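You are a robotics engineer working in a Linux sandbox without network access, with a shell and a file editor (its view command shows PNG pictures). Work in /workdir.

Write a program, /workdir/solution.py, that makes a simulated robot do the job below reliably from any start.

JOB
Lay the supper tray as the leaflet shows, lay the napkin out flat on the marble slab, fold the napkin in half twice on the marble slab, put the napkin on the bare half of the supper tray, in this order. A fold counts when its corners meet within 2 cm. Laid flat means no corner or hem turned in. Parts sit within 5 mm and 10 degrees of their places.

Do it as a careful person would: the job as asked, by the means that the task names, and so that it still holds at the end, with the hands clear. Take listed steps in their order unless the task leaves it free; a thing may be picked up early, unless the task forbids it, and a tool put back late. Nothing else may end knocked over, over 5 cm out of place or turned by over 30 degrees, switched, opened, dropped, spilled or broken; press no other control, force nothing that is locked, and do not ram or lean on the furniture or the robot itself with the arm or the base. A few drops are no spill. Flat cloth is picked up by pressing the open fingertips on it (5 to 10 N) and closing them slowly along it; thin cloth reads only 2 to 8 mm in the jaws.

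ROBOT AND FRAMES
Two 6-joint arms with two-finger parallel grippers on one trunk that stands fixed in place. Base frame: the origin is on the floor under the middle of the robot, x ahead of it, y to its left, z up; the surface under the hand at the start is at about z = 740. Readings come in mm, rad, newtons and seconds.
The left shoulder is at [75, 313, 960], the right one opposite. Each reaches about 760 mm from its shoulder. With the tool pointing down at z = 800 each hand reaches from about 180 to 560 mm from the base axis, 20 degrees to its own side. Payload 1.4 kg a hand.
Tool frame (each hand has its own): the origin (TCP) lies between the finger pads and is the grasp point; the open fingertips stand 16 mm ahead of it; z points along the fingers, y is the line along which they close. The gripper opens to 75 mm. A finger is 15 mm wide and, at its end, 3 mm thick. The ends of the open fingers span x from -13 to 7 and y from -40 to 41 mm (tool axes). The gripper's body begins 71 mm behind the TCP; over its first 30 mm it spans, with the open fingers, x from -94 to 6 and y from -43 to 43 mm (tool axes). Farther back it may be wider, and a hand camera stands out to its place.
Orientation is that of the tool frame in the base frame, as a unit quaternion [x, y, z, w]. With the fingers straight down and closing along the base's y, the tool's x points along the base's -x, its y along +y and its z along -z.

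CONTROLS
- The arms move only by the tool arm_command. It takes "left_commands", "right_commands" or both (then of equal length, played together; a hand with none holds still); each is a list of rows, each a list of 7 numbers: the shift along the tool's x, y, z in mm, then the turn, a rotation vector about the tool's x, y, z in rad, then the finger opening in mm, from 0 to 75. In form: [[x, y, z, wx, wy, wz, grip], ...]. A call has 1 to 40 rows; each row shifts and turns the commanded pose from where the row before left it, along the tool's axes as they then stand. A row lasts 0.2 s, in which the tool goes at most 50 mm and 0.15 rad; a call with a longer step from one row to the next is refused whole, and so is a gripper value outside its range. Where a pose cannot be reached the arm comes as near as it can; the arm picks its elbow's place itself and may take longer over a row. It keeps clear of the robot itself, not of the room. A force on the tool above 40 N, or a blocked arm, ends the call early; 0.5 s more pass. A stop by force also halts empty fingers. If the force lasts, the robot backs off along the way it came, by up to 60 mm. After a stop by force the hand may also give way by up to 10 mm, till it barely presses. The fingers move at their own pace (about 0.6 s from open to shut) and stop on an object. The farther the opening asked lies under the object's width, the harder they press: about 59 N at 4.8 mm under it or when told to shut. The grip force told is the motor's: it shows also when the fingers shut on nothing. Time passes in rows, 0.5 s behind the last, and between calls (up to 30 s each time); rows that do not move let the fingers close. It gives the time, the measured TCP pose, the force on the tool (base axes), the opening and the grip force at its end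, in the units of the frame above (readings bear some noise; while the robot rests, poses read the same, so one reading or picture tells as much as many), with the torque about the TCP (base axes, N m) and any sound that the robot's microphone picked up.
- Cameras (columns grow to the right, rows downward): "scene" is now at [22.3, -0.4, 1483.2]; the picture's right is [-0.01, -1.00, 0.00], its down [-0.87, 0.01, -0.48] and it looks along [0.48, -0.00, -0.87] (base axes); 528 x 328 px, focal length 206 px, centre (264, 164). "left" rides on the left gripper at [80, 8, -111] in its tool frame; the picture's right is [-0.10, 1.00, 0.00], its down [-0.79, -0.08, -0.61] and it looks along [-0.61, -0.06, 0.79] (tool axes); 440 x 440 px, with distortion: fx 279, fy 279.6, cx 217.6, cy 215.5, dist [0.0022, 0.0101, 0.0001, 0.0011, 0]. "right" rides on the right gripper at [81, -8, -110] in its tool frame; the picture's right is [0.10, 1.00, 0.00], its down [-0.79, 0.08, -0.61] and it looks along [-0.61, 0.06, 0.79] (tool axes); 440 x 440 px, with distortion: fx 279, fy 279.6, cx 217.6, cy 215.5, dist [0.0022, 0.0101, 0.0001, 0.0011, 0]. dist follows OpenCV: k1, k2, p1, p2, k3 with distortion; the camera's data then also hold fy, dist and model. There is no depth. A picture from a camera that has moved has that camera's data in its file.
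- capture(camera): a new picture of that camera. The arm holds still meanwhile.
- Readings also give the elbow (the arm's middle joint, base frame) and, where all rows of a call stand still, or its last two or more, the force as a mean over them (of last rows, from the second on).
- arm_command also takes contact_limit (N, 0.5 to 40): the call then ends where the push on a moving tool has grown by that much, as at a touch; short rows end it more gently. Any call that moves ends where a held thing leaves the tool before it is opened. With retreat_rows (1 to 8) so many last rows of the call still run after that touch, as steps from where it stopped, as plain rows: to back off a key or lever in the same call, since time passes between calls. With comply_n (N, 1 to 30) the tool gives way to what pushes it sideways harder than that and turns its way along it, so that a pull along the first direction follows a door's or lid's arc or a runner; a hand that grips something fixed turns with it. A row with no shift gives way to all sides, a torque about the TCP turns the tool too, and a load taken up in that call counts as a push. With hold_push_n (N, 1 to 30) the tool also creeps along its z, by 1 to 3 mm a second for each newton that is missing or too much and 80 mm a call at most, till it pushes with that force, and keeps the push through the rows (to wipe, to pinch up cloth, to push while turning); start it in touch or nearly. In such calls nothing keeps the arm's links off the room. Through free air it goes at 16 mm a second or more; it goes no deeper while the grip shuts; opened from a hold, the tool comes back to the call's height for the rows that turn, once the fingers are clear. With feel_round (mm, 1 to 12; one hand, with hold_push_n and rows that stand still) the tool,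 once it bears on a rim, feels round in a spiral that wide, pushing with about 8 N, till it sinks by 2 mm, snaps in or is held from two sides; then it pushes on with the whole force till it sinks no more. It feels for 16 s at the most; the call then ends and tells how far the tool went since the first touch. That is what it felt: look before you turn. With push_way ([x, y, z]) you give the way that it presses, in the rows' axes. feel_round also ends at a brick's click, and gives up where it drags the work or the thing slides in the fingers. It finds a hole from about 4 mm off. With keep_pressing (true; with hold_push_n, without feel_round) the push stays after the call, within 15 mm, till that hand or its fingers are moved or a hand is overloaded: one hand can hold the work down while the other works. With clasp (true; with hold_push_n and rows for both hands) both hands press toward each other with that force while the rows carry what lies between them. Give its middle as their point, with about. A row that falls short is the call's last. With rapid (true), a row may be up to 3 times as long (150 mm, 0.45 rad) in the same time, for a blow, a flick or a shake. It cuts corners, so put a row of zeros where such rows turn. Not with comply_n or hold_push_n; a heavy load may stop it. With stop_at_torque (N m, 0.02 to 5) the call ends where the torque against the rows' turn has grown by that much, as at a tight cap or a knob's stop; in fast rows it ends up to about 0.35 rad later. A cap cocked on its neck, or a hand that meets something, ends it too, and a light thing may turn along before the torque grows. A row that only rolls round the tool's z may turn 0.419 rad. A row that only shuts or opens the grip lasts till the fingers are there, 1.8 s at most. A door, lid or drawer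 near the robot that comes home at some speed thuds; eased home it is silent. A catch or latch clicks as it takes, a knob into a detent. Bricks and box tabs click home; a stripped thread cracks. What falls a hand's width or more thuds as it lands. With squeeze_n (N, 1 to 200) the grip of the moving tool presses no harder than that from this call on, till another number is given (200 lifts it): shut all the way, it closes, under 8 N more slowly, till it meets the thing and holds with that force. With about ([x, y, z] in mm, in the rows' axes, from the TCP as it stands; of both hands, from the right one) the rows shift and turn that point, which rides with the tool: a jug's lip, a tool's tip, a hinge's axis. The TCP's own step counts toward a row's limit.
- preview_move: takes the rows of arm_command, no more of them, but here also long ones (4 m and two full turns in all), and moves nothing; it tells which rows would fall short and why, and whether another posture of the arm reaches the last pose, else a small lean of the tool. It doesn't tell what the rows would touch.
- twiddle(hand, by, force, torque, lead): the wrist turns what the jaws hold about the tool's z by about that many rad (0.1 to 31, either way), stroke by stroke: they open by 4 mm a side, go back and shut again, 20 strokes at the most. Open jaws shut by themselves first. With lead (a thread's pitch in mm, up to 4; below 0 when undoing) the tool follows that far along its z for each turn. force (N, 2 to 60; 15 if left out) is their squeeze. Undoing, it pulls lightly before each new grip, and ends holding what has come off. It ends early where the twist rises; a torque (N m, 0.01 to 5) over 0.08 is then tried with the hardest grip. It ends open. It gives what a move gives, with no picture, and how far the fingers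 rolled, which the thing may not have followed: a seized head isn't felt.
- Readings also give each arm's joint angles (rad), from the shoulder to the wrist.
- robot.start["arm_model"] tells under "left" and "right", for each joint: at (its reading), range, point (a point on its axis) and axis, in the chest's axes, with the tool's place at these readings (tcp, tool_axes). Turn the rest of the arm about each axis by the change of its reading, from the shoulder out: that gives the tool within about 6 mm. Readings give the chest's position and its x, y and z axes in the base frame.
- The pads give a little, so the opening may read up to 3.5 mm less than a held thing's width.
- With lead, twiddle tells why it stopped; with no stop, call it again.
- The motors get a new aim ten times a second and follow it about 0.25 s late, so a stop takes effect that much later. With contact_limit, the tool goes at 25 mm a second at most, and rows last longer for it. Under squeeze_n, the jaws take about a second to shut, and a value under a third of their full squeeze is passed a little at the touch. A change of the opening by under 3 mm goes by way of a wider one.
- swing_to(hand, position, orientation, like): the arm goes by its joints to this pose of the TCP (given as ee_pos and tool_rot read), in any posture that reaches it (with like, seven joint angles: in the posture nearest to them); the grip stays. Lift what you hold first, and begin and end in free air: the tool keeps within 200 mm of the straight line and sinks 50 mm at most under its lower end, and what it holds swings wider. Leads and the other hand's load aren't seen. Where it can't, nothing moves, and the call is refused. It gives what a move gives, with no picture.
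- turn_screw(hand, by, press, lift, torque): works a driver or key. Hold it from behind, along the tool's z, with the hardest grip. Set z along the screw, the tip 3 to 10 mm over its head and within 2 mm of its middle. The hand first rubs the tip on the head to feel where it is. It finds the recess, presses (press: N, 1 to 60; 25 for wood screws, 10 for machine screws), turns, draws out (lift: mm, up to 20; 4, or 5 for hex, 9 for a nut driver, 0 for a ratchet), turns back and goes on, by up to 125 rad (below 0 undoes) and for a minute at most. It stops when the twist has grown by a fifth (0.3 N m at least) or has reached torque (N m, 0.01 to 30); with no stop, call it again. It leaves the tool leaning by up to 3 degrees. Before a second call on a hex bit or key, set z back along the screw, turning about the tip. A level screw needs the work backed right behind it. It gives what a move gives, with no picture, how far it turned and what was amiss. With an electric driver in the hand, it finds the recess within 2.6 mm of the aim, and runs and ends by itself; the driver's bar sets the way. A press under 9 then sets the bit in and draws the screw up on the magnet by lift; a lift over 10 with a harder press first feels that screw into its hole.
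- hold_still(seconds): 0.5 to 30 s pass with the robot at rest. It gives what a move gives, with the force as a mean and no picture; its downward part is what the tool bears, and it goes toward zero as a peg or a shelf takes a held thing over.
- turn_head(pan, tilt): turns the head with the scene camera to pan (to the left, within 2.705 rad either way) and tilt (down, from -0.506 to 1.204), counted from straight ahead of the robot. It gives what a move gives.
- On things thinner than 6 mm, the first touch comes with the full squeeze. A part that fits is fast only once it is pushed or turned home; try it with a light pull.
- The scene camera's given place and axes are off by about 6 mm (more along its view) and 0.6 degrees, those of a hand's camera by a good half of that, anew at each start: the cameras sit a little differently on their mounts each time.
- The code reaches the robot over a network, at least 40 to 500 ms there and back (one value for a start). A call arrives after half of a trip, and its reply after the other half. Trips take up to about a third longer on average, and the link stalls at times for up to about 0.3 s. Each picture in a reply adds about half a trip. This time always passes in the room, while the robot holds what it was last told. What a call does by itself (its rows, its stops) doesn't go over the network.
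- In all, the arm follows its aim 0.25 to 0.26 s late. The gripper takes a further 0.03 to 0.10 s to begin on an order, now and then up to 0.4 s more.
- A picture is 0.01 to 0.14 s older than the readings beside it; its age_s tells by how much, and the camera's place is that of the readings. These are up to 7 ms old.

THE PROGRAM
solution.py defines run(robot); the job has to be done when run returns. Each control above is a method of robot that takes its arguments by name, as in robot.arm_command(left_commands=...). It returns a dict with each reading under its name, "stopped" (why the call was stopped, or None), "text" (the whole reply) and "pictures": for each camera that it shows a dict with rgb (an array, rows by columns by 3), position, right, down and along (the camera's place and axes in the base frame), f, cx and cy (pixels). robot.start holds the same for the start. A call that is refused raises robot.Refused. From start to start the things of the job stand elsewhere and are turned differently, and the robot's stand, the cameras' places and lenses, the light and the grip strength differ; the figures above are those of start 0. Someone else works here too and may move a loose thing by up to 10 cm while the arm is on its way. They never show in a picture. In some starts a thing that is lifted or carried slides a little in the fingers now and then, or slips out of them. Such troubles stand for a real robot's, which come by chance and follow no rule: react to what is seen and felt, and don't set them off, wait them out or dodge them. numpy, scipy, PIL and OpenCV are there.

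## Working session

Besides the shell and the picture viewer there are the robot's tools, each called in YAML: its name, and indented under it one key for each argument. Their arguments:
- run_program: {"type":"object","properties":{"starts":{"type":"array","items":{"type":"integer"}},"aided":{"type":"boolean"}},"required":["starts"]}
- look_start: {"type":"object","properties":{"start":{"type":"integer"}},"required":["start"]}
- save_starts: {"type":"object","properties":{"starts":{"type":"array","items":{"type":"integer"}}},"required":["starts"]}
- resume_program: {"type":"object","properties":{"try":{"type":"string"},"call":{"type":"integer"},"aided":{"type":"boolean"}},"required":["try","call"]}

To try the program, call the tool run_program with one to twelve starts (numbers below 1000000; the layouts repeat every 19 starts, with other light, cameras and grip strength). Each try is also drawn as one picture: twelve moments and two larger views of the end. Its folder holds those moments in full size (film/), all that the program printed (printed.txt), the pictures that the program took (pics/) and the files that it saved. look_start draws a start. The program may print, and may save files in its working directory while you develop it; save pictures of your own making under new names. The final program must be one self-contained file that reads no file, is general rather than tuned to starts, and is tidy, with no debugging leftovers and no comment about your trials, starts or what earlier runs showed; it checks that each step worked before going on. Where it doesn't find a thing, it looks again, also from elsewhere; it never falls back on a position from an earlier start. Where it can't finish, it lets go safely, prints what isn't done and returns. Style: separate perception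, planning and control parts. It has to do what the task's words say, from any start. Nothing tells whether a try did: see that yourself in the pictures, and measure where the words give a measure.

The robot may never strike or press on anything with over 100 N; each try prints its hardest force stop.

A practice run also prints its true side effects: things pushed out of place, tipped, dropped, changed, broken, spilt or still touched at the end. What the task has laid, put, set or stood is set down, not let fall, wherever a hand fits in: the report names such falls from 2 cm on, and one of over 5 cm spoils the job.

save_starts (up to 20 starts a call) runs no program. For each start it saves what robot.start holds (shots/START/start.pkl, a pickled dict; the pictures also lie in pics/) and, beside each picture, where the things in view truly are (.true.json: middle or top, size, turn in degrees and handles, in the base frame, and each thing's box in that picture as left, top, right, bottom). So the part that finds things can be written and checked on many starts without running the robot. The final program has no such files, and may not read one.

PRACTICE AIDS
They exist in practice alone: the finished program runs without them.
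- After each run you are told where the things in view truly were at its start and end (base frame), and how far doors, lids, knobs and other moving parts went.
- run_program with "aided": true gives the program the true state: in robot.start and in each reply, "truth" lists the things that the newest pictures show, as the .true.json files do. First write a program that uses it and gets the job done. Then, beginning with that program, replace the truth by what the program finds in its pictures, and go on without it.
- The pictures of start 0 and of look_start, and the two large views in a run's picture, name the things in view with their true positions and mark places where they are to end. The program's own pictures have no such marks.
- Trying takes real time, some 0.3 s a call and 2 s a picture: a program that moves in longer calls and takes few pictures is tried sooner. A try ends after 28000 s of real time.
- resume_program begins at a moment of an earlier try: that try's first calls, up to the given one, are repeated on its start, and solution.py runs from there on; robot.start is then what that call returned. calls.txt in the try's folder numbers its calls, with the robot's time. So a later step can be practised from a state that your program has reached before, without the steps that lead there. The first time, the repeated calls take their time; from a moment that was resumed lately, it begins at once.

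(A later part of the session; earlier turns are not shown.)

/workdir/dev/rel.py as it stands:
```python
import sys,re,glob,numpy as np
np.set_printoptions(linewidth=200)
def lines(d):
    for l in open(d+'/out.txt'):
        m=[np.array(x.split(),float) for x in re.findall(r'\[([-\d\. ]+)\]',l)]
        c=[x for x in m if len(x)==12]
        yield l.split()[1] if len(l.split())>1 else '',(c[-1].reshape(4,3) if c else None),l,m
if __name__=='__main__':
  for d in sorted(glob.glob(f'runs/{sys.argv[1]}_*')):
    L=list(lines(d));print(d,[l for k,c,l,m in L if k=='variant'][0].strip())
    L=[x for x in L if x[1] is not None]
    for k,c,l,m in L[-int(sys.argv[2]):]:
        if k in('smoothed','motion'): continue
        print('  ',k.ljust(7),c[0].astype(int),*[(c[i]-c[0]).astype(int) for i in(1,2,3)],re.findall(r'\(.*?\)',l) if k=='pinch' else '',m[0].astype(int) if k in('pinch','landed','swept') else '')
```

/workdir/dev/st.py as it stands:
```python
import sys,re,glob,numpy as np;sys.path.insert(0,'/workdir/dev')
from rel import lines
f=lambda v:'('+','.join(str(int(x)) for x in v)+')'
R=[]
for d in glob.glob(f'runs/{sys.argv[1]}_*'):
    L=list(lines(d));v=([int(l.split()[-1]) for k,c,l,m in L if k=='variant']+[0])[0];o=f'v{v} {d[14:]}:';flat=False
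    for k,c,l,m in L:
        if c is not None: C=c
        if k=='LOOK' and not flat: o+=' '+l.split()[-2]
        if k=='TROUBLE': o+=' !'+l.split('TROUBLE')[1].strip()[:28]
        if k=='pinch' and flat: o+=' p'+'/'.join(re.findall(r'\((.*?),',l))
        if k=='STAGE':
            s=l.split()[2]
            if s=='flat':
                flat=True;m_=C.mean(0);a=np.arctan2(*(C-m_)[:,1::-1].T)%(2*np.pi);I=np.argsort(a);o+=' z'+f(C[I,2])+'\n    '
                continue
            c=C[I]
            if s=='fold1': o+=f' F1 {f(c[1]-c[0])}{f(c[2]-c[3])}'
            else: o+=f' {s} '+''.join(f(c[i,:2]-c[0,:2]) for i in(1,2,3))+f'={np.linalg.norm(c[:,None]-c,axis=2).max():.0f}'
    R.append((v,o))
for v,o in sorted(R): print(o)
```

```bash
cd /workdir; cat dev/p9_cloth.py
```

```text
# ======================================================================================
# The job: the napkin
# ======================================================================================

STUB = 30.0             # this much of a pinched hem stands between the fingers
TAUT = 9.0              # each hand is told to go this much farther than a held hem lets it


class NapkinWork:
    """Corners are counted anticlockwise from the near right one."""

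    def __init__(self, hands, table, tray):
        self.hands, self.slab, self.tray = hands, table.slab.middle, tray
        self.turned, self.mishaps = False, 0
        board_edge = table.board.middle[1] - np.abs(table.board.axes[1]) @ table.board.half
        left = min(self.slab[1] + 15, board_edge - 160, 285)
        self.middle = at_height([max(402, self.slab[0] - 42), max(left, self.slab[1] - 45)], TABLE_Z)

    def look(self, middle=None, half=(165, 165)):
        """Looks where the napkin should be; if it isn't all there, looks again where it is seen."""
        hands, middle = self.hands, self.middle if middle is None else middle
        for _ in range(2):
            hands.park(hands.right)
            points = middle + np.array(combinations(*np.outer(half, np.linspace(-1, 1, 7)), [0])).T
            views = hands.look_at(hands.left, points, 130 + 1.45 * max(half), 0)
            self.views = views  #D
            try:
                self.napkin = Napkin(views, middle, self.tray.box())
                if self.napkin.all_seen:
                    break
            except Trouble:
                middle = at_height(self.slab - [0, 110, 0], TABLE_Z)
                self.napkin = Napkin(hands.look_over(middle - [220, 380, 0], middle + [220, 380, 0]), middle, self.tray.box(), 420)
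            P('AGAIN', self.napkin.middle - middle)  #D
            middle = at_height(self.napkin.middle, middle[2])
        return self.napkin

    def plan_hems(self, takes, laters, bite=28.0, dip=0.5):
        """Pinches for the left hand or for both. A take is a corner, its neighbour, and the distance from the corner.

        The inner finger comes down a bite from the hem; after a mishap the pinch is varied."""
        bite, dip, further = np.array([bite, dip, 0]) + [(0, 0, 0), (0, 0, 4), (4, -1, 8), (-3, 1.5, 0)][self.mishaps % 4]
        hems = [self.napkin.hem_point(corner, toward, distance + further) for corner, toward, distance in takes]
        wishes = [(point + (bite / 2 - 6) * inward, inward, later) for (point, inward), later in zip(hems, laters)]
        return self.hands.plan_touches(self.hands.both[:len(takes)], wishes, pinch_track(bite + 12, bite / 2 - 1, dip))

    def lay_down(self, arm):
        hands, closing = self.hands, way(heading(arm.axes()[:, 1]))
        outward = closing * np.sign(closing @ (arm.tips() - self.napkin.middle))
        if arm.tips()[2] > TABLE_Z + 60:
            outward = unit([-1, 0.7 if arm is hands.left else -0.7, 0])
            hands.park(hands.other(arm))
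            hands.carry([arm], [[(self.middle + d * outward + z * UP, arm.axes())] for d, z in ((-60, 240), (130, 12))], 20)
        hands.let_go([arm], outward)

    def put_down(self):
        """After a mishap: a hand that still holds cloth lays it down, and both hands rise."""
        for arm in sorted(self.hands.both, key=Arm.holds):
            if arm.holds():
                with suppress(Trouble):
                    self.lay_down(arm)
            if arm.holds() or arm.tips()[2] < TABLE_Z + 65:
                arm.set_grip([15, 30, 45])
                with suppress(Trouble):
                    self.hands.shift([arm], 55 * UP, 12)

    def draw_out(self):
        """Pulls the crumpled napkin by its far left part, so that two corners lie apart and within reach."""
        hands, arms, napkin = self.hands, [self.hands.left], self.napkin
        inward = unit(napkin.middle - napkin.corners[2])
        point = napkin.corners[2] + 30 * inward
        hands.pinch(arms, hands.plan_touches(arms, [(point, inward, None)], pinch_track(50, 1, 0), 1))
        pull = self.middle + [70, 112, 0] - point
        hands.glide(arms, [0.1 * pull + 20 * UP, 0.95 * pull + 20 * UP, pull], 15)
        hands.glide(arms, [30 * UP, 80 * UP], 10, [15, 30, 45])

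    def plan_spread(self, first, second, insets):
        chord = wrap(heading(self.napkin.corners[first] - self.napkin.corners[second]) - np.pi / 2)
        takes = [(first, second, insets[0]), (second, first, insets[1])]
        inwards = np.array([heading(self.napkin.hem_point(*take)[1]) for take in takes])
        turns = -chord - wrap(inwards - chord, np.pi)
        laters = [(self.middle + [-120, y, 0], angle, 0) for y, angle in zip((110, -110), inwards + turns)]
        return self.plan_hems(takes, laters), turns, NAPKIN_SIDE - sum(insets)

    def spread(self):
        """Lifts the napkin by two corners, lets it hang with a taut hem and lays it down toward the robot."""
        hands, arms, middle = self.hands, self.hands.both, self.middle
        plan, turns, width = self.choose_spread()
        starts, held = hands.pinch(arms, plan)
        between, centre = starts[0] - starts[1], starts.mean(0)
        chord, half = wrap(heading(between) - np.pi / 2), norm(between) / 2 + 4

        def station(point, share=1.0):
            across = half * way((1 - share) * chord + np.pi / 2)
            return [(point + side * across, about(UP, share * turned) @ axes) for side, turned, axes in zip((1, -1), turns, held)]

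        above, hang = at_height(centre + 70 * unit(self.napkin.middle - centre), 880), middle + [80, 0, 300]
        hands.carry(arms, [station(above, 0), station(at_height((above + middle) / 2, 980), 0.4),
                           station(middle + [20, 0, 290], 0.8), station(hang)], 25)
        while (arms[1].miss() - arms[0].miss())[1] / 2 < TAUT - 2 and half < width / 2 + TAUT:
            half = min(half + 8, width / 2 + TAUT)
            hands.carry(arms, [station(hang)], 6)
        path = [(168, 295), (166, 266), (105, 242), (22, 158), (-58, 78), (-122, 10)]
        hands.carry(arms, [station(middle + [x, 0, z]) for x, z in path], 15)
        hands.let_go(arms, way(np.pi), length=37)
        self.turned = self.napkin.area > 0.6 * NAPKIN_SIDE ** 2

    def turn_hem_out(self):
        """Both hands scoop the near hem outward, where it has fallen back over the cloth."""
        hems = [self.napkin.hem_point(*take) for take in ((3, 0, 40), (0, 3, 40))]
        depths = np.clip((NAPKIN_SIDE - self.napkin.sides()[[2, 0]]) / 2 + 24, 36, 50)
        self.hands.smooth(self.hands.both, [(point + depth * inward, -inward) for (point, inward), depth in zip(hems, depths)], SCOOP)

    def stroke(self, point, outward, track=STROKE):
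        """Strokes with the nearer hand, or with the other if that one can't."""
        for arm in sorted(self.hands.both, key=lambda arm: norm(point - arm.model.kin.base)):
            try:
                self.hands.park(self.hands.other(arm))
                return self.hands.smooth([arm], [(point, outward)], track)
            except Trouble as trouble:
                P("TROUBLE stroke", trouble)  #D
                self.put_down()

    def iron_corner(self, corner, dent):
        (point, first), (_, second) = [self.napkin.hem_point(corner, (corner + side) % 4, 0) for side in (1, -1)]
        inward = unit(first + second)
        self.stroke(point + max(48, 1.6 * dent + 12) * inward, -inward)

    def iron_corners(self):
        for corner, dent in enumerate(self.napkin.dents()[0]):
            if dent > 12:
                self.iron_corner(corner, dent)

    def lay_flat(self, steps=()):
        steps, self.turned = list(steps), False
        for _ in range(14):
            napkin = self.look()
            right, far, left, near = napkin.sides() / NAPKIN_SIDE
            if self.turned and napkin.is_spread() and steps[-2:] != [self.iron_corners] * 2:
                if napkin.dents()[0].max() < (20 if steps[-1] == self.iron_corners else 12):
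                    return
                steps.append(self.iron_corners)
            elif self.mishaps and norm(napkin.middle - self.middle) > 70 / self.mishaps and steps[-1] != self.centre:
                steps.append(self.centre)
            elif not steps or napkin.area < 0.6 * NAPKIN_SIDE ** 2 and steps[-3:] == [self.spread] * 3:
                steps.append(self.draw_out)
            elif min(far, near) > 0.92 and 0.76 < min(right, left) < 0.93 and steps[-2:] != [self.turn_hem_out] * 2:
                steps.append(self.turn_hem_out)
            else:
                steps.append(self.spread)
            P("STEP", steps[-1].__name__)  #D
            self.attempt(steps[-1])
        raise Trouble("the napkin doesn't lie flat")

    def slide(self, shift):
        """Presses both fingertips on the napkin's leading side and draws it along."""
        napkin, ahead = self.napkin, unit(shift)
        point = napkin.middle + 0.55 * min(((napkin.hull - napkin.middle) @ ahead).max(), 160) * ahead
        P('SLIDE', shift)  #D
        self.hands.smooth([self.hands.left], [(point, ahead)], np.array([[0, 0, 0, 50], [norm(shift), 0, 0, 50]]))

    def centre(self):
        self.slide(self.middle - self.napkin.middle)

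    def attempt(self, step):
        try:
            step()
            self.mishaps = 0
        except Trouble as trouble:
            P("TROUBLE", trouble, [a.stopped for a in self.hands.both])  #D
            self.mishaps += 1
            self.put_down()
        return not self.mishaps

    def choose_spread(self):
        napkin = self.napkin
        crumpled = napkin.area < 0.6 * NAPKIN_SIDE ** 2
        for first, second in [(3, 0), (1, 0), (0, 1)] if crumpled else [(1, 0), (0, 1), (3, 0)]:
            try:
                return self.plan_spread(first, second, (32, 12) if crumpled else (12, 12))
            except Trouble:
                continue
        raise Trouble("no two corners are within reach")

    def fold(self, arms, takes, lift, drag, bite, dip, stubs, aside, height, lean):
        """Takes an edge over to the opposite one, and follows that one if it slides meanwhile."""
        hands, napkin = self.hands, self.napkin
        goals, inwards = np.swapaxes([napkin.hem_point((2 * a - b) % 4, (a + 2) % 4, distance) for a, b, distance in takes], 0, 1)
        ahead = -unit(inwards.sum(0))
        across, sides = np.cross(UP, ahead), np.linspace(1, -1, len(arms))[:, None] * (len(arms) - 1)
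        laters = [(goal - (drag + 20) * ahead + 20 * UP, heading(ahead), 2) for goal in goals]
        starts, held = hands.pinch(arms, self.plan_hems(takes, laters, bite, dip))
        if max(arm.opening for arm in arms) > 5.5:
            raise Trouble("the cloth is wedged between the fingertips")
        if len(arms) == 1 and arms[0].opening < 1.85 and self.mishaps < 2:
            raise Trouble("the fingers hold one layer only")
        held = [about(UP, wrap(heading(ahead) - heading(axes[:, 1]), np.pi)) @ axes for axes in held]

        def go(ends, forward, *path, step=10):
            hands.carry(arms, [[(end + d * forward + z * UP, about(np.cross(UP, forward), share * lean) @ axes)
                                for end, axes in zip(ends, held)] for d, z, share in path], step)

        def follow(views, known):
            return [napkin.motion([view], ahead, *motion) for view, motion in zip(views, known)]

        def landing():
            ends = np.array([spin @ goal + shift for goal, (spin, shift) in zip(goals, motions)])
            leftward = unit(ends[0] - ends[-1] + motions[0][0] @ across)
            forward = np.cross(leftward, UP)
            return ends.mean(0) + (sides * half + aside) * leftward - np.outer(stubs, forward), forward

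        go(starts + TAUT * sides * across, ahead, *lift)
        views = [arm.look() for arm in arms]
        motions = follow(views, [napkin.motion(views, ahead, np.eye(3), -drag * ahead, 7.5 + drag / 2.4)] * len(arms))
        watched(napkin, motions, goals, arms)  #D
        if len(arms) == 1 and napkin.still_lies(views[0], takes[0][0]):
            go(starts, ahead, (30, 50, 0), (0, 11, 0))
            hands.let_go(arms, -ahead, 10)
            raise Trouble("a layer of the napkin stayed behind")
        half = norm(arms[0].tips() + arms[0].miss() - arms[-1].tips() - arms[-1].miss()) / 2 + 2
        free = NAPKIN_SIDE / 2 - STUB
        go(*landing(), (4 - free, free - 6, 0.2), (-0.55 * free, 0.78 * free, 0.55), (-0.27 * free, 0.43 * free, 0.9))
        motions = follow([arm.look() for arm in arms], motions)
        watched(napkin, motions, goals, arms)  #D
        ends, forward = landing()
        go(ends, forward, (-10, height + 10, 1), (-3, height, 1), (0, height, 1), step=5)
        for arm in arms:
            arm.settle(1.5, 3)
        hands.let_slip(arms, forward)
        return ends + np.outer(stubs, forward), forward

    def even_up(self, times, level=TABLE_Z, allowed=6):
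        """Works the top layer outward wherever it stays short of the lower ones at the corners."""
        places = [(2, 1), (2, 3), (1, 2), (1, 0)][:4 // times]
        for _ in range(3):
            P('GAPS', np.round([self.napkin.shortfall(*place, self.flat, times)[0] for place in places]))  #D
            gap, point, inward = max((self.napkin.shortfall(*place, self.flat, times) for place in places), key=lambda found: found[0])
            if not allowed < gap < 45:
                break
            point = at_height(point, level + 1)
            plog('even', round(gap), np.round(inward[:2]))  #D
            if self.V['fence'] and gap < 14:  #D
                self.stroke(point + (gap / 2 + 1) * inward, -inward, np.array([[0, 0, -.05, gap + 11], [gap / 2 + 4, 0, -.05, 3]]))  #D
            else:  #D
                self.stroke(point + (gap + 11.5 - min(gap, 18) / 2) * inward, -inward, shuffle_track(min(gap, 18)))
            self.look(at_height(self.napkin.middle, level), (95, 25 + 140 / times))
        P('STAGE even%d' % (times + (level > TABLE_Z)))  #D

    def fold_away(self):
        """The first fold: both hands take the near hem to the far one."""
        hands, self.flat = self.hands, self.napkin.weave
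        lacking = at_height([258, self.tray.pose[0][1] + 148, 0] - self.napkin.frame()[[0, 3]].min(0), 0)
        if lacking.max() > 18:
            self.slide(np.maximum(lacking, 0))
            self.look()
        hems, forward = self.fold(hands.both, [(3, 0, 19), (0, 3, 24)], lift=[(0, 25, 0), (0, 80, 0), (0, 160, 0), (15, 124, 0)],
                                  drag=92, bite=29, dip=0.5, stubs=(19, 42), aside=0, height=17, lean=0)
        self.attempt(lambda: hands.smooth(hands.both, [(hem - 60 * forward + UP, forward) for hem in hems]))
        self.look(hems.mean(0) - 70 * forward, (95, 165))
        P('STAGE fold1')  #D

    def fold_leftward(self):
        """The second fold: the left hand takes both layers of the right edge to the left one."""
        self.even_up(1)
        (hem,), forward = self.fold([self.hands.left], [(0, 1, 76)], lift=[(0, 25, 0), (30, 62, 0), (80, 85, 0)],
                                    drag=9, bite=32, dip=2, stubs=(36,), aside=-2, height=self.V['z2'], lean=1.1)
        napkin = self.look(hem - 70 * forward, (95, 95))
        P('STAGE fold2')  #D
        point, inward = napkin.hem_point(2, 3, 25)
        outward = unit(0.6 * np.cross(UP, inward) - inward)
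        for distance in (115, 55) if napkin.evenness(2, 65, 85) < 0.27 else (60,):
            self.stroke(point - distance * outward + 2 * UP, outward)
        self.look(napkin.middle + 15 * outward, (95, 95))
        P('STAGE ironed', self.napkin.is_folded(2))  #D

    def move_to_tray(self):
        """Takes the folded napkin by its closed corner and draws it over the tray's rim."""
        hands, arms, frame, bare = self.hands, [self.hands.left], self.napkin.frame(), self.tray.point([-56, 11, 0])
        inward, ahead = unit(frame[2] - frame[0]), way(-0.75 * np.pi)
        wish = frame[0] + 13 * inward, inward, (bare, heading(-ahead), 0)
        (start,), (held,) = hands.pinch(arms, hands.plan_touches(arms, [wish], pinch_track(48, 24, 2), 10))
        held = about(UP, wrap(heading(-ahead) - heading(inward))) @ held
        goal = at_height(bare + 73 * ahead, TABLE_Z)
        path = [start + [0, -20, 40], goal - 55 * ahead + [0, 140, 46], goal - 55 * ahead + 46 * UP, goal + 20 * UP]
        hands.carry(arms, [[(point, held)] for point in path if point[1] < start[1] or point is path[-1]], 12)
        hands.let_go(arms, ahead, 19, 30)

    def fold_twice(self):
        for _ in range(10):
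            if self.napkin.is_folded(2):
                return self.even_up(2)
            step = self.fold_leftward if self.napkin.is_folded(1) else self.fold_away if self.napkin.is_spread() else None
            if not step and self.napkin.area < 0.6 * NAPKIN_SIDE ** 2:  #D
                raise Trouble("NOT FOLDED")  #D
            if not step:
                self.lay_flat([self.fold_away])
            elif not self.attempt(step):
                self.look(self.napkin.middle)
        raise Trouble("the napkin's corners don't meet")

    def put_on(self, tray):
        self.tray, bare = tray, tray.point([-64, 0, TRAY_FLOOR])
        for _ in range(4):
            moved = self.attempt(self.move_to_tray)
            napkin = self.look(bare if moved else self.napkin.middle, (95, 95))
            P('STAGE tray', napkin.middle - bare, napkin.sides())  #D
            if np.abs(napkin.middle - bare)[:2].max() < 30:
                return self.even_up(2, bare[2])
        raise Trouble("the napkin isn't on the tray's bare half")
```

```bash
cd /workdir; cat dev/p5_clothplan.py; cat dev/p7_hands.py
```

```text
# ======================================================================================
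# Planning: hands on the cloth
# ======================================================================================

PINCH_OPENING = 40.0


def pinch_track(opening=PINCH_OPENING, slide=13.0, dip=0.5):
    """A track has rows of: the hand's way ahead, its rise, the lean that lowers the hind finger, and the opening."""
    return np.array([[0, 0, dip / opening, opening], [slide, 0, dip / opening, 0]])


def shuffle_track(gap):
    """The front finger stands on a lower layer that shows by this gap; the hind one draws the top layer toward it."""
    opening, closing = gap + 12, gap + 6
    return np.array([[0, 0, 0, opening], [closing / 2, 0, 0, opening - closing]])


STROKE = np.array([[0, 0, 0.05, 0], [9, 0, 0.05, 10], [45, 0, 0.05, 70]])
SCOOP = np.array([[0, 0, 0.03, 0], [11, 0, 0.03, 17], [21, 6, 0.3, 38], [31, 6, 0.22, 55], [41, 1, 0.04, 73]])


def touch_options(model, point, ahead, later, track, solids, weight):
    """Costs and motor angles (hovering, just above, along the track) of the ways to touch at a point, best first.

    The fingers are to move along ahead. later is a place where they must be able to move along another heading,
    that heading, and the cost of having to lean otherwise there."""
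    pleat = heading(ahead) + np.pi / 2
    yaw, tilt = combinations(pleat + np.radians(np.arange(-180, 180, 7.5)), np.radians(np.arange(-20, 50, 5.0)))
    stops = np.vstack([track[0], track[0], track, track[-1]])
    stops[[0, 1, -1], 1] += 14
    axes = about(way(pleat + wrap(yaw - pleat, np.pi))[:, None], -stops[:, 2]) @ tool_axes(yaw, tilt)[:, None]
    places = point + stops[:, :2] @ [ahead, UP] - axes @ TIPS
    places[:, 0] -= 52 * axes[:, 0, :, 2]
    q, good = model.solve(places, axes)
    cost = np.abs(tilt) + tilt ** 2 + 0.15 * q[:, 1, 5] ** 2 + weight * np.abs(wrap(yaw - pleat, np.pi))
    if later is not None:
        place, later_yaw = later[0], yaw + later[1] - heading(ahead)
        then, reached = model.solve(place - tool_axes(later_yaw, tilt) @ TIPS, tool_axes(later_yaw, tilt))
        roll = wrap(later_yaw - model.kin.bearing(place))
        cost = cost + 4 * np.maximum(np.abs(roll) - 1.85, 0) + later[2] * ~(reached & (then[:, 2] > 0.75) & (tilt > -0.1))
    q, cost = q[good.all(1), :-1], cost[good.all(1)]
    room = np.min([arm_clearance(model, q[:, k], opening, solids) for k, opening in enumerate(stops[:-1, 3])], 0)
    order = np.argsort(np.where(room > 3, cost, np.inf))[:(room > 3).sum()]
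    return cost[order], q[order]


def best_together(models, options):
    """The cheapest of each arm's options such that the arms stay well apart; None if there is none."""
    if not all(len(cost) for cost, _ in options):
        return None
    if len(models) == 1:
        return [options[0][1][0]]
    coarse = np.r_[0, 1, 28:30, 30:39:2, 39:42, 44:55]
    (first, radii), (second, _) = [model.balls(q[:150], PINCH_OPENING, False) for model, (_, q) in zip(models, options)]
    first, second, radii = first[..., coarse, :], second[..., coarse, :], radii[coarse]
    costs = options[0][0][:150, None] + options[1][0][:150]
    order, best, choice = np.argsort(costs, axis=None), np.inf, None
    for start in range(0, len(order), 300):
        a, b = np.unravel_index(order[start:start + 300], costs.shape)
        if costs[a[0], b[0]] >= best:
            break
        spare = gap_between(first[a], radii, second[b], radii).min(1) - ARM_GAP
        total = costs[a, b] + np.where(spare > 6, np.maximum(30 - spare, 0) / 60, np.inf)
        if total.min() < best:
            best, choice = total.min(), [options[0][1][a[total.argmin()]], options[1][1][b[total.argmin()]]]
    return choice


def plan_touches(models, wishes, track, solids, weight=3.0):
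    """Each arm's motor angles, and the openings, for wishes of a point, a way ahead and a later need."""
    found = best_together(models, [touch_options(model, *wish, track, solids, weight) for model, wish in zip(models, wishes)])
    if not found:
        raise Trouble("the napkin can't be reached there")
    return found, track[:, 3]


def plan_carry(models, starts, stations, solids, step):
    """Paths that take the fingertips through stations (a point and wanted axes for each hand), leaning as needed."""
    twist, lean, aside = combinations(np.radians([-90, -60, -40, -25, -12, 0, 12, 25, 40, 60, 90]),
                                      np.radians(np.arange(-36, 79, 6)), np.radians([-30, -15, 0, 15, 30]))
    paths = [[q] for q in starts]
    for station in stations:
        options = []
        for model, path, (point, wanted) in zip(models, paths, station):
            place, before = model.pose(path[-1])
            bearing = model.kin.bearing(point)
            axes = about(way(bearing), aside) @ about(way(bearing - np.pi / 2), lean) @ about(UP, twist) @ wanted
            spin = turn_vector(before.T @ axes)
            share = np.array([[1 / 3], [2 / 3], [1.0]])
            axes = before @ turn(spin[:, None] * share)
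            tips = place + before @ TIPS
            q, good = model.solve(tips + (point - tips) * share - axes @ TIPS, axes)
            cost = 1.3 * np.abs(twist) + 0.6 * np.hypot(lean, aside) + 0.3 * norm(spin) + 2 * np.maximum(0.75 - q[:, -1, 2], 0)
            q, cost = q[good.all(1)], cost[good.all(1)]
            cost = cost + np.where(arm_clearance(model, q, PINCH_OPENING, solids).min(1) > 4, 0, np.inf)
            order = np.argsort(cost)[:np.isfinite(cost).sum()]
            options.append((cost[order], q[order]))
        found = best_together(models, options)
        if not found:
            P("carry", np.round(station[0][0]), [len(c) for c, _ in options])  #D
            raise Trouble("the napkin can't be carried there")
        ends = [q[-1] for q in found]
        lines = [np.array([path[-1], *straight_path(model, path[-1], [model.pose(end)], step)])
                 for model, path, end in zip(models, paths, ends)]
        for path, line in zip(paths, lines):
            path += list(resample(line, np.arange(len(line)), max(map(len, lines)))[1:])
    return [path[1:] for path in paths]


# ======================================================================================
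# Control: both arms among the things on the table
# ======================================================================================

class Hands:
    """Both arms; they keep clear of each other and of the solids."""

    LOW_THINGS = Box([400, 0, TABLE_Z], [900, 1500, 40])    # a hand that travels stays above this

    def __init__(self, robot):
        self.robot = robot
        self.both = self.left, self.right = [Arm(robot, "left"), Arm(robot, "right")]
        self.solids = []

    def other(self, arm):
        return self.right if arm is self.left else self.left

    def obstacles(self, arms):
        return [*self.solids, *[arm_solid(a.model, a.q, a.opening) for a in self.both if a not in arms]]

    def room(self, arm, opening, alone=False):
        solids = [self.LOW_THINGS, *self.obstacles(self.both if alone else [arm])]
        return lambda q: arm_clearance(arm.model, q, opening, solids, arm.load)

    def travel(self, arm, q, grip=None, step=40, make_way=True):
        """Goes to motor angles through free air; the other arm makes way if it must."""
        opening = max(arm.opening, grip or 0)
        for _ in range(3):
            try:
                path = free_path(arm.model, arm.aim, q, self.room(arm, opening), step)
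            except Trouble:
                if not make_way:
                    raise
                self.park(self.other(arm))
                path = free_path(arm.model, arm.aim, q, self.room(arm, opening), step)
            if arm.follow(path, grip):
                return arm.learn()
            if arm.stopped:
                break
        raise Trouble("an arm was stopped on its way")

    def polar(self, arm, bearing, radius, z, roll=0, tilt=0):
        """Motor angles for a pose given from the arm's own base, in degrees."""
        bearing, roll, tilt = np.radians([bearing, roll, tilt])
        q, _ = arm.model.solve(at_height(arm.model.kin.base + radius * way(bearing), z), tool_axes(bearing + roll, tilt))
        return np.clip(q, arm.model.kin.low, arm.model.kin.high)

    def park(self, arm):
        q = self.polar(arm, 45 if arm is self.left else -20, 280, 975)
        if np.abs(q - arm.aim).max() > 0.02:
            self.travel(arm, q, make_way=False)

    def withdraw(self):
        """Opens both hands and takes them away from the work."""
        for arm in self.both:
            with suppress(Trouble, self.robot.Refused):
                arm.set_grip([min(arm.opening + 20, 75)] * 3)
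                self.park(arm)

    def look_at(self, arm, points, distance, grip=None, most=3):
        """Pictures that together show the points."""
        unseen, views = np.ones(len(points), bool), []
        opening = arm.opening if grip is None else grip
        example = View(self.robot.start["pictures"][arm.side], arm.model, arm.q, opening)
        while unseen.any() and len(views) < most:
            q, sees = plan_view(example, arm.aim, points, unseen, distance, self.room(arm, opening, alone=True))
            if not len(q) or not sees[0, unseen].any():
                break
            self.travel(arm, q[0], grip)
            views.append(arm.look())
            unseen &= ~sees[0]
        if not views:
            raise Trouble("a place can't be looked at")
        return views

    def nearer_first(self, point):
        return sorted(self.both, key=lambda arm: norm((point - arm.model.kin.base)[:2]))

    def look_over(self, low, high):
        """Pictures of the table within these bounds, each part by the nearer arm."""
        points, views = Grid(low, high, 50).points().reshape(-1, 3), []
        for arm, side in zip(self.both, (points[:, 1] >= 0, points[:, 1] < 0)):
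            if side.any():
                self.park(self.other(arm))
                views += self.look_at(arm, points[side], 380, 0, 7)
        return views

    def look_closely(self, point, screens):
        """Two pictures of a point from different sides."""
        views = []
        for arm in self.nearer_first(point):
            self.park(self.other(arm))
            while len(views) < 2:
                q = plan_close_view(arm.model, arm.aim, point, views, screens, self.room(arm, 75))
                if not len(q):
                    break
                self.travel(arm, q[0], 75)
                views.append(arm.look())
            if views:
                return views
        raise Trouble("a place can't be looked at")

    @staticmethod
    def move_straight(arm, pose, step):
        if not arm.follow(straight_path(arm.model, arm.aim, [pose], step)):
            raise Trouble("a hand was stopped")

    def shift(self, arms, offset, step):
        if not drive({arm: arm.line(offset, step) for arm in arms}):
            raise Trouble("a hand was stopped")

    def carry(self, arms, stations, step, grips=None):
        """Takes the fingertips through stations: a point and wanted axes for each hand."""
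        paths = plan_carry([a.model for a in arms], [a.aim for a in arms], stations, self.obstacles(arms), step)
        if not drive(dict(zip(arms, paths)), grips):
            raise Trouble("the napkin slipped, or a hand was stopped")

    def glide(self, arms, offsets, step, grips=None):
        self.carry(arms, [[(arm.tips() + offset, arm.axes()) for arm in arms] for offset in offsets], step, grips)

    def plan_touches(self, arms, wishes, track, weight=3.0):
        return plan_touches([arm.model for arm in arms], wishes, track, self.obstacles(self.both), weight)

    def rub(self, arms, plan, force):
        """Presses the fingertips down and takes them along a planned track."""
        stops, openings = plan
        grips = np.linspace(openings[0], openings[-1], int((np.ptp(openings) or 40) / 4) + 2)
        self.travel(arms[0], stops[0][0], grips[0])
        if len(arms) == 2:
            try:
                self.travel(arms[1], stops[1][0], grips[0], make_way=False)
            except Trouble:
                self.travel(arms[1], stops[1][0], grips[0])
                self.travel(arms[0], stops[0][0], grips[0], make_way=False)
        if not drive({arm: np.linspace(q[0], q[1], 4)[1:] for arm, q in zip(arms, stops)}):
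            raise Trouble("a hand was stopped")
        commands = {}
        for arm, q in zip(arms, stops):
            arm.settle(1.5, 2)
            down = arm.leading(np.linspace(q[1], q[2], 4)[1:])[:-2]
            along = arm.pressing(resample(q[2:], np.abs(openings - openings[0]) + np.arange(len(openings)) / 99, len(grips)), force)
            commands[arm] = down + [(down[-1] + along[0]) / 2] + along[:1] * 2 + along + along[-1:] * 3 + [q[-1]]
        if not drive(commands, np.r_[[grips[0]] * 6, grips], lead=False):
            raise Trouble("a hand was stopped")

    def pinch(self, arms, plan, force=8.0):
        """Gives where the fingertips hold the cloth, and their axes."""
        self.rub(arms, plan, force)
        self.shift(arms, 12 * UP, 6)
        if not all(arm.holds() for arm in arms):
            raise Trouble("the fingers closed on nothing")
        return at_height([arm.tips() for arm in arms], TABLE_Z), [arm.axes() for arm in arms]

    def let_go(self, arms, ahead, height=9.0, length=40.0, pull=0.0):
        """Pulls on, opens and sweeps the held hem forward with the hind finger, so that it falls flat."""
        held = [(at_height(arm.tips(), TABLE_Z + height + 13 * abs(arm.axes()[2, 1])), arm.axes()) for arm in arms]
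        for distances, grips in (([15], [0] * int(pull / 4) + [7, 14, 20, 26]), ([26, length], 26)):
            for arm in arms:
                arm.settle(2.5, 2)
            self.carry(arms, [[(point + (pull + d) * ahead, axes) for point, axes in held] for d in distances], 4, grips)
        self.glide(arms, [25 * UP, 60 * UP - 25 * ahead], 12)

    def let_slip(self, arms, ahead):
        """Opens while the hind finger stays where it is, and rises so that the held hem is tipped forward."""
        plog('landed', tp(arms), round(arms[0].axes()[2, 1], 2))  #D
        lean = abs(arms[0].axes()[2, 1])
        self.glide(arms, [18 * ahead + 15 * lean * UP], 3, [6, 12, 18, 24, 30])
        plog('opened')  #D
        clear = 20 * lean ** 3 * ahead
        self.glide(arms, [clear + 4 * ahead + 14 * (1 - lean ** 3) * UP, clear + 16 * ahead + 30 * UP, clear + 55 * UP], 8)
        plog('risen')  #D

    def smooth(self, arms, wishes, track=STROKE):
        """One fingertip pins the cloth while the other strokes away from it and lays over what stands up."""
        self.rub(arms, self.plan_touches(arms, [(*wish, None) for wish in wishes], track, 6), 5)
        self.glide(arms, [20 * UP, 55 * UP - 20 * wishes[0][1]], 12, max(track[-1, 3], 11))
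```

```bash
cd /workdir; python3 dev/st.py 047 2>&1 | head -150
```

```text
v0 330: 0.32 0.44 0.92 0.96 0.96 z(8,12,10,14)
     p1.6/1.8 F1 (-10,2,0)(-3,-9,-11) even1 (-10,2)(7,-283)(10,-274)=286 p2.3 fold2 (-11,1)(-17,3)(-4,-21)=27 ironed (-11,0)(-16,3)(2,-18)=28 !stroke a hand was stopped !stroke the napkin can't be r !stroke the napkin can't be r !stroke the napkin can't be r even2 (-11,0)(-14,0)(12,-17)=31 p2.6 tray (-12,-5)(-23,-7)(7,-24)=35 even3 (-12,-5)(-23,-7)(7,-24)=35
v1 288: 0.32 0.4 0.94 0.96 0.97 z(2,12,13,14)
     p1.7/1.7 F1 (5,-6,0)(-5,0,-1) even1 (5,-5)(-2,-290)(1,-287)=290 p1.4 !the fingers hold one layer o even1 (5,-5)(-7,-293)(-10,-287)=293 p2.2 fold2 (11,-9)(-53,-76)(-42,-72)=98 ironed (12,-8)(-16,-32)(4,-33)=51
v2 292: 0.32 0.49 0.84 0.96 z(13,15,1,17)
     p1.6/1.6 F1 (12,1,-3)(17,7,-5) even1 (12,1)(22,-280)(7,-289)=290 p6.4 !the cloth is wedged between  even1 (12,2)(21,-281)(4,-285)=287 p2.4 fold2 (12,0)(-9,21)(-21,-8)=45 ironed (12,-1)(-10,24)(-7,12)=33 even2 (10,-1)(-12,24)(-11,8)=33 p2.0 tray (9,-1)(-16,22)(-12,5)=34 !stroke the napkin can't be c !stroke the napkin can't be c !stroke a hand was stopped even3 (8,-2)(-23,25)(-12,13)=41
v3 325: 0.32 0.44 !the fingers closed on nothin 0.46 0.86 !the fingers closed on nothin 0.86 0.95 z(8,16,1,27)
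     p1.8/2.0 F1 (0,2,1)(-3,-2,7) even1 (0,2)(5,-286)(8,-284)=288 p2.0 fold2 (1,1)(-4,3)(-6,-40)=43 ironed (0,2)(-1,4)(3,-33)=37 !stroke a hand was stopped !stroke the napkin can't be r even2 (-2,1)(2,5)(12,-46)=52 p2.0 tray (-3,0)(1,2)(20,-43)=51 !stroke the napkin can't be c !stroke the napkin can't be c !stroke the napkin can't be c !stroke the napkin can't be r !stroke the napkin can't be r !stroke the napkin can't be r even3 (-14,0)(-8,6)(12,-50)=63
v4 326: 0.32 0.39 0.95 0.97 z(9,16,12,13)
     p1.5/1.5 F1 (19,-8,-2)(13,7,7) even1 (19,-8)(20,-287)(7,-294)=294 p2.2 fold2 (18,-4)(-10,-48)(-33,-66)=84 ironed (17,-4)(12,1)(7,-6)=20 even2 (17,-4)(12,1)(7,-6)=20 p2.6 tray (16,-6)(14,-5)(11,-15)=20 even3 (16,-6)(14,-5)(11,-15)=20
v5 311: 0.32 0.44 0.84 0.96 0.96 z(1,12,4,11)
     p1.7/1.7 F1 (5,-1,4)(-2,-8,-1) even1 (5,-1)(3,-292)(5,-284)=292 p2.3 fold2 (6,-4)(4,-19)(8,-19)=27 ironed (6,-5)(6,-11)(15,-21)=30 even2 (5,-4)(8,2)(11,-7)=13 p2.3 tray (6,-6)(9,-3)(15,-14)=21 !stroke a hand was stopped even3 (6,-6)(11,-2)(19,-8)=21
v6 293: 0.32 0.41 0.85 0.96 0.96 z(5,16,1,8)
     p1.6/1.9 F1 (-1,2,1)(-4,-2,5) even1 (-1,2)(-32,-287)(-28,-285)=291 p2.2 fold2 (-1,2)(-2,3)(-15,-46)=51 ironed (0,2)(2,3)(6,-28)=31 even2 (-2,0)(15,0)(3,14)=18 p2.4 tray (-2,1)(19,6)(8,33)=34 !stroke the napkin can't be c !stroke the napkin can't be c even3 (-2,1)(20,10)(-19,32)=45
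v7 312: 0.32 0.45 0.84 0.9 !the fingers closed on nothin 0.89 0.88 0.88 0.97 0.98 z(1,16,13,1)
     p1.6/1.6 F1 (2,2,0)(31,12,0) even1 (2,2)(-32,-277)(-63,-289)=298 p8.6 !the cloth is wedged between  even1 (2,2)(-31,-280)(-65,-289)=299 p2.3 fold2 (2,2)(7,-13)(-20,-2)=35 ironed (2,1)(10,-9)(-12,-3)=25 even2 (3,1)(12,-11)(3,-7)=17 p2.3 tray (4,0)(12,-12)(5,-7)=20 !stroke the napkin can't be r !stroke the napkin can't be r !stroke the napkin can't be r !stroke the napkin can't be r even3 (4,0)(12,-12)(5,-7)=20
v8 331: 0.32 0.43 0.86 0.93 z(12,14,10,14)
     p1.4/1.8 F1 (-12,0,-3)(-9,-1,4) even1 (-12,0)(-58,-281)(-49,-280)=287 p2.4 fold2 (-12,-1)(-21,7)(-8,-9)=25 ironed (-13,-1)(-19,10)(-4,-8)=24 even2 (-12,-2)(-19,8)(-7,-7)=21 p3.1 tray (-12,-3)(-20,5)(-4,-17)=27 even3 (-11,-3)(-20,3)(-7,-13)=21
v9 287: 0.32 0.39 0.94 0.94 0.94 0.93 !the fingers closed on nothin 0.93 0.93 0.92 0.93 0.97 0.97 !no two corners are within re 0.97 z(2,26,17,1)
     p1.6/1.8 F1 (7,-13,3)(1,4,0) even1 (7,-13)(9,-288)(8,-292)=292 p2.2 fold2 (6,-12)(-11,-5)(-8,-26)=41 ironed (5,-10)(-4,-7)(-7,-13)=26 even2 (5,-10)(-4,-7)(-7,-13)=26 p1.9 tray (3,-8)(-8,-7)(0,-35)=41 !stroke a hand was stopped !stroke a hand was stopped !stroke the napkin can't be c !stroke the napkin can't be c even3 (5,0)(-14,1)(8,-35)=44
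v10 306: 0.32 0.43 0.79 0.94 0.95 z(4,6,1,8)
     p1.9/1.9 F1 (6,-2,0)(10,6,2) even1 (6,-2)(-3,-274)(-13,-280)=280 p2.9 fold2 (6,-2)(-2,2)(-6,-3)=15 ironed (6,-2)(-2,5)(-4,-1)=11 even2 (5,-2)(-1,3)(-6,1)=12 p1.9 tray (5,-1)(-2,0)(-4,-13)=17 !stroke a hand was stopped !stroke the napkin can't be c !stroke the napkin can't be r !stroke the napkin can't be r !stroke the napkin can't be r !stroke the napkin can't be r even3 (4,0)(-9,11)(0,-21)=34
v11 307: 0.32 0.4 0.94 0.96 0.97 z(12,13,1,14)
     p1.8/1.8 F1 (8,6,-2)(39,14,-3) even1 (8,6)(59,-264)(20,-278)=285 p1.8 !the fingers hold one layer o
```

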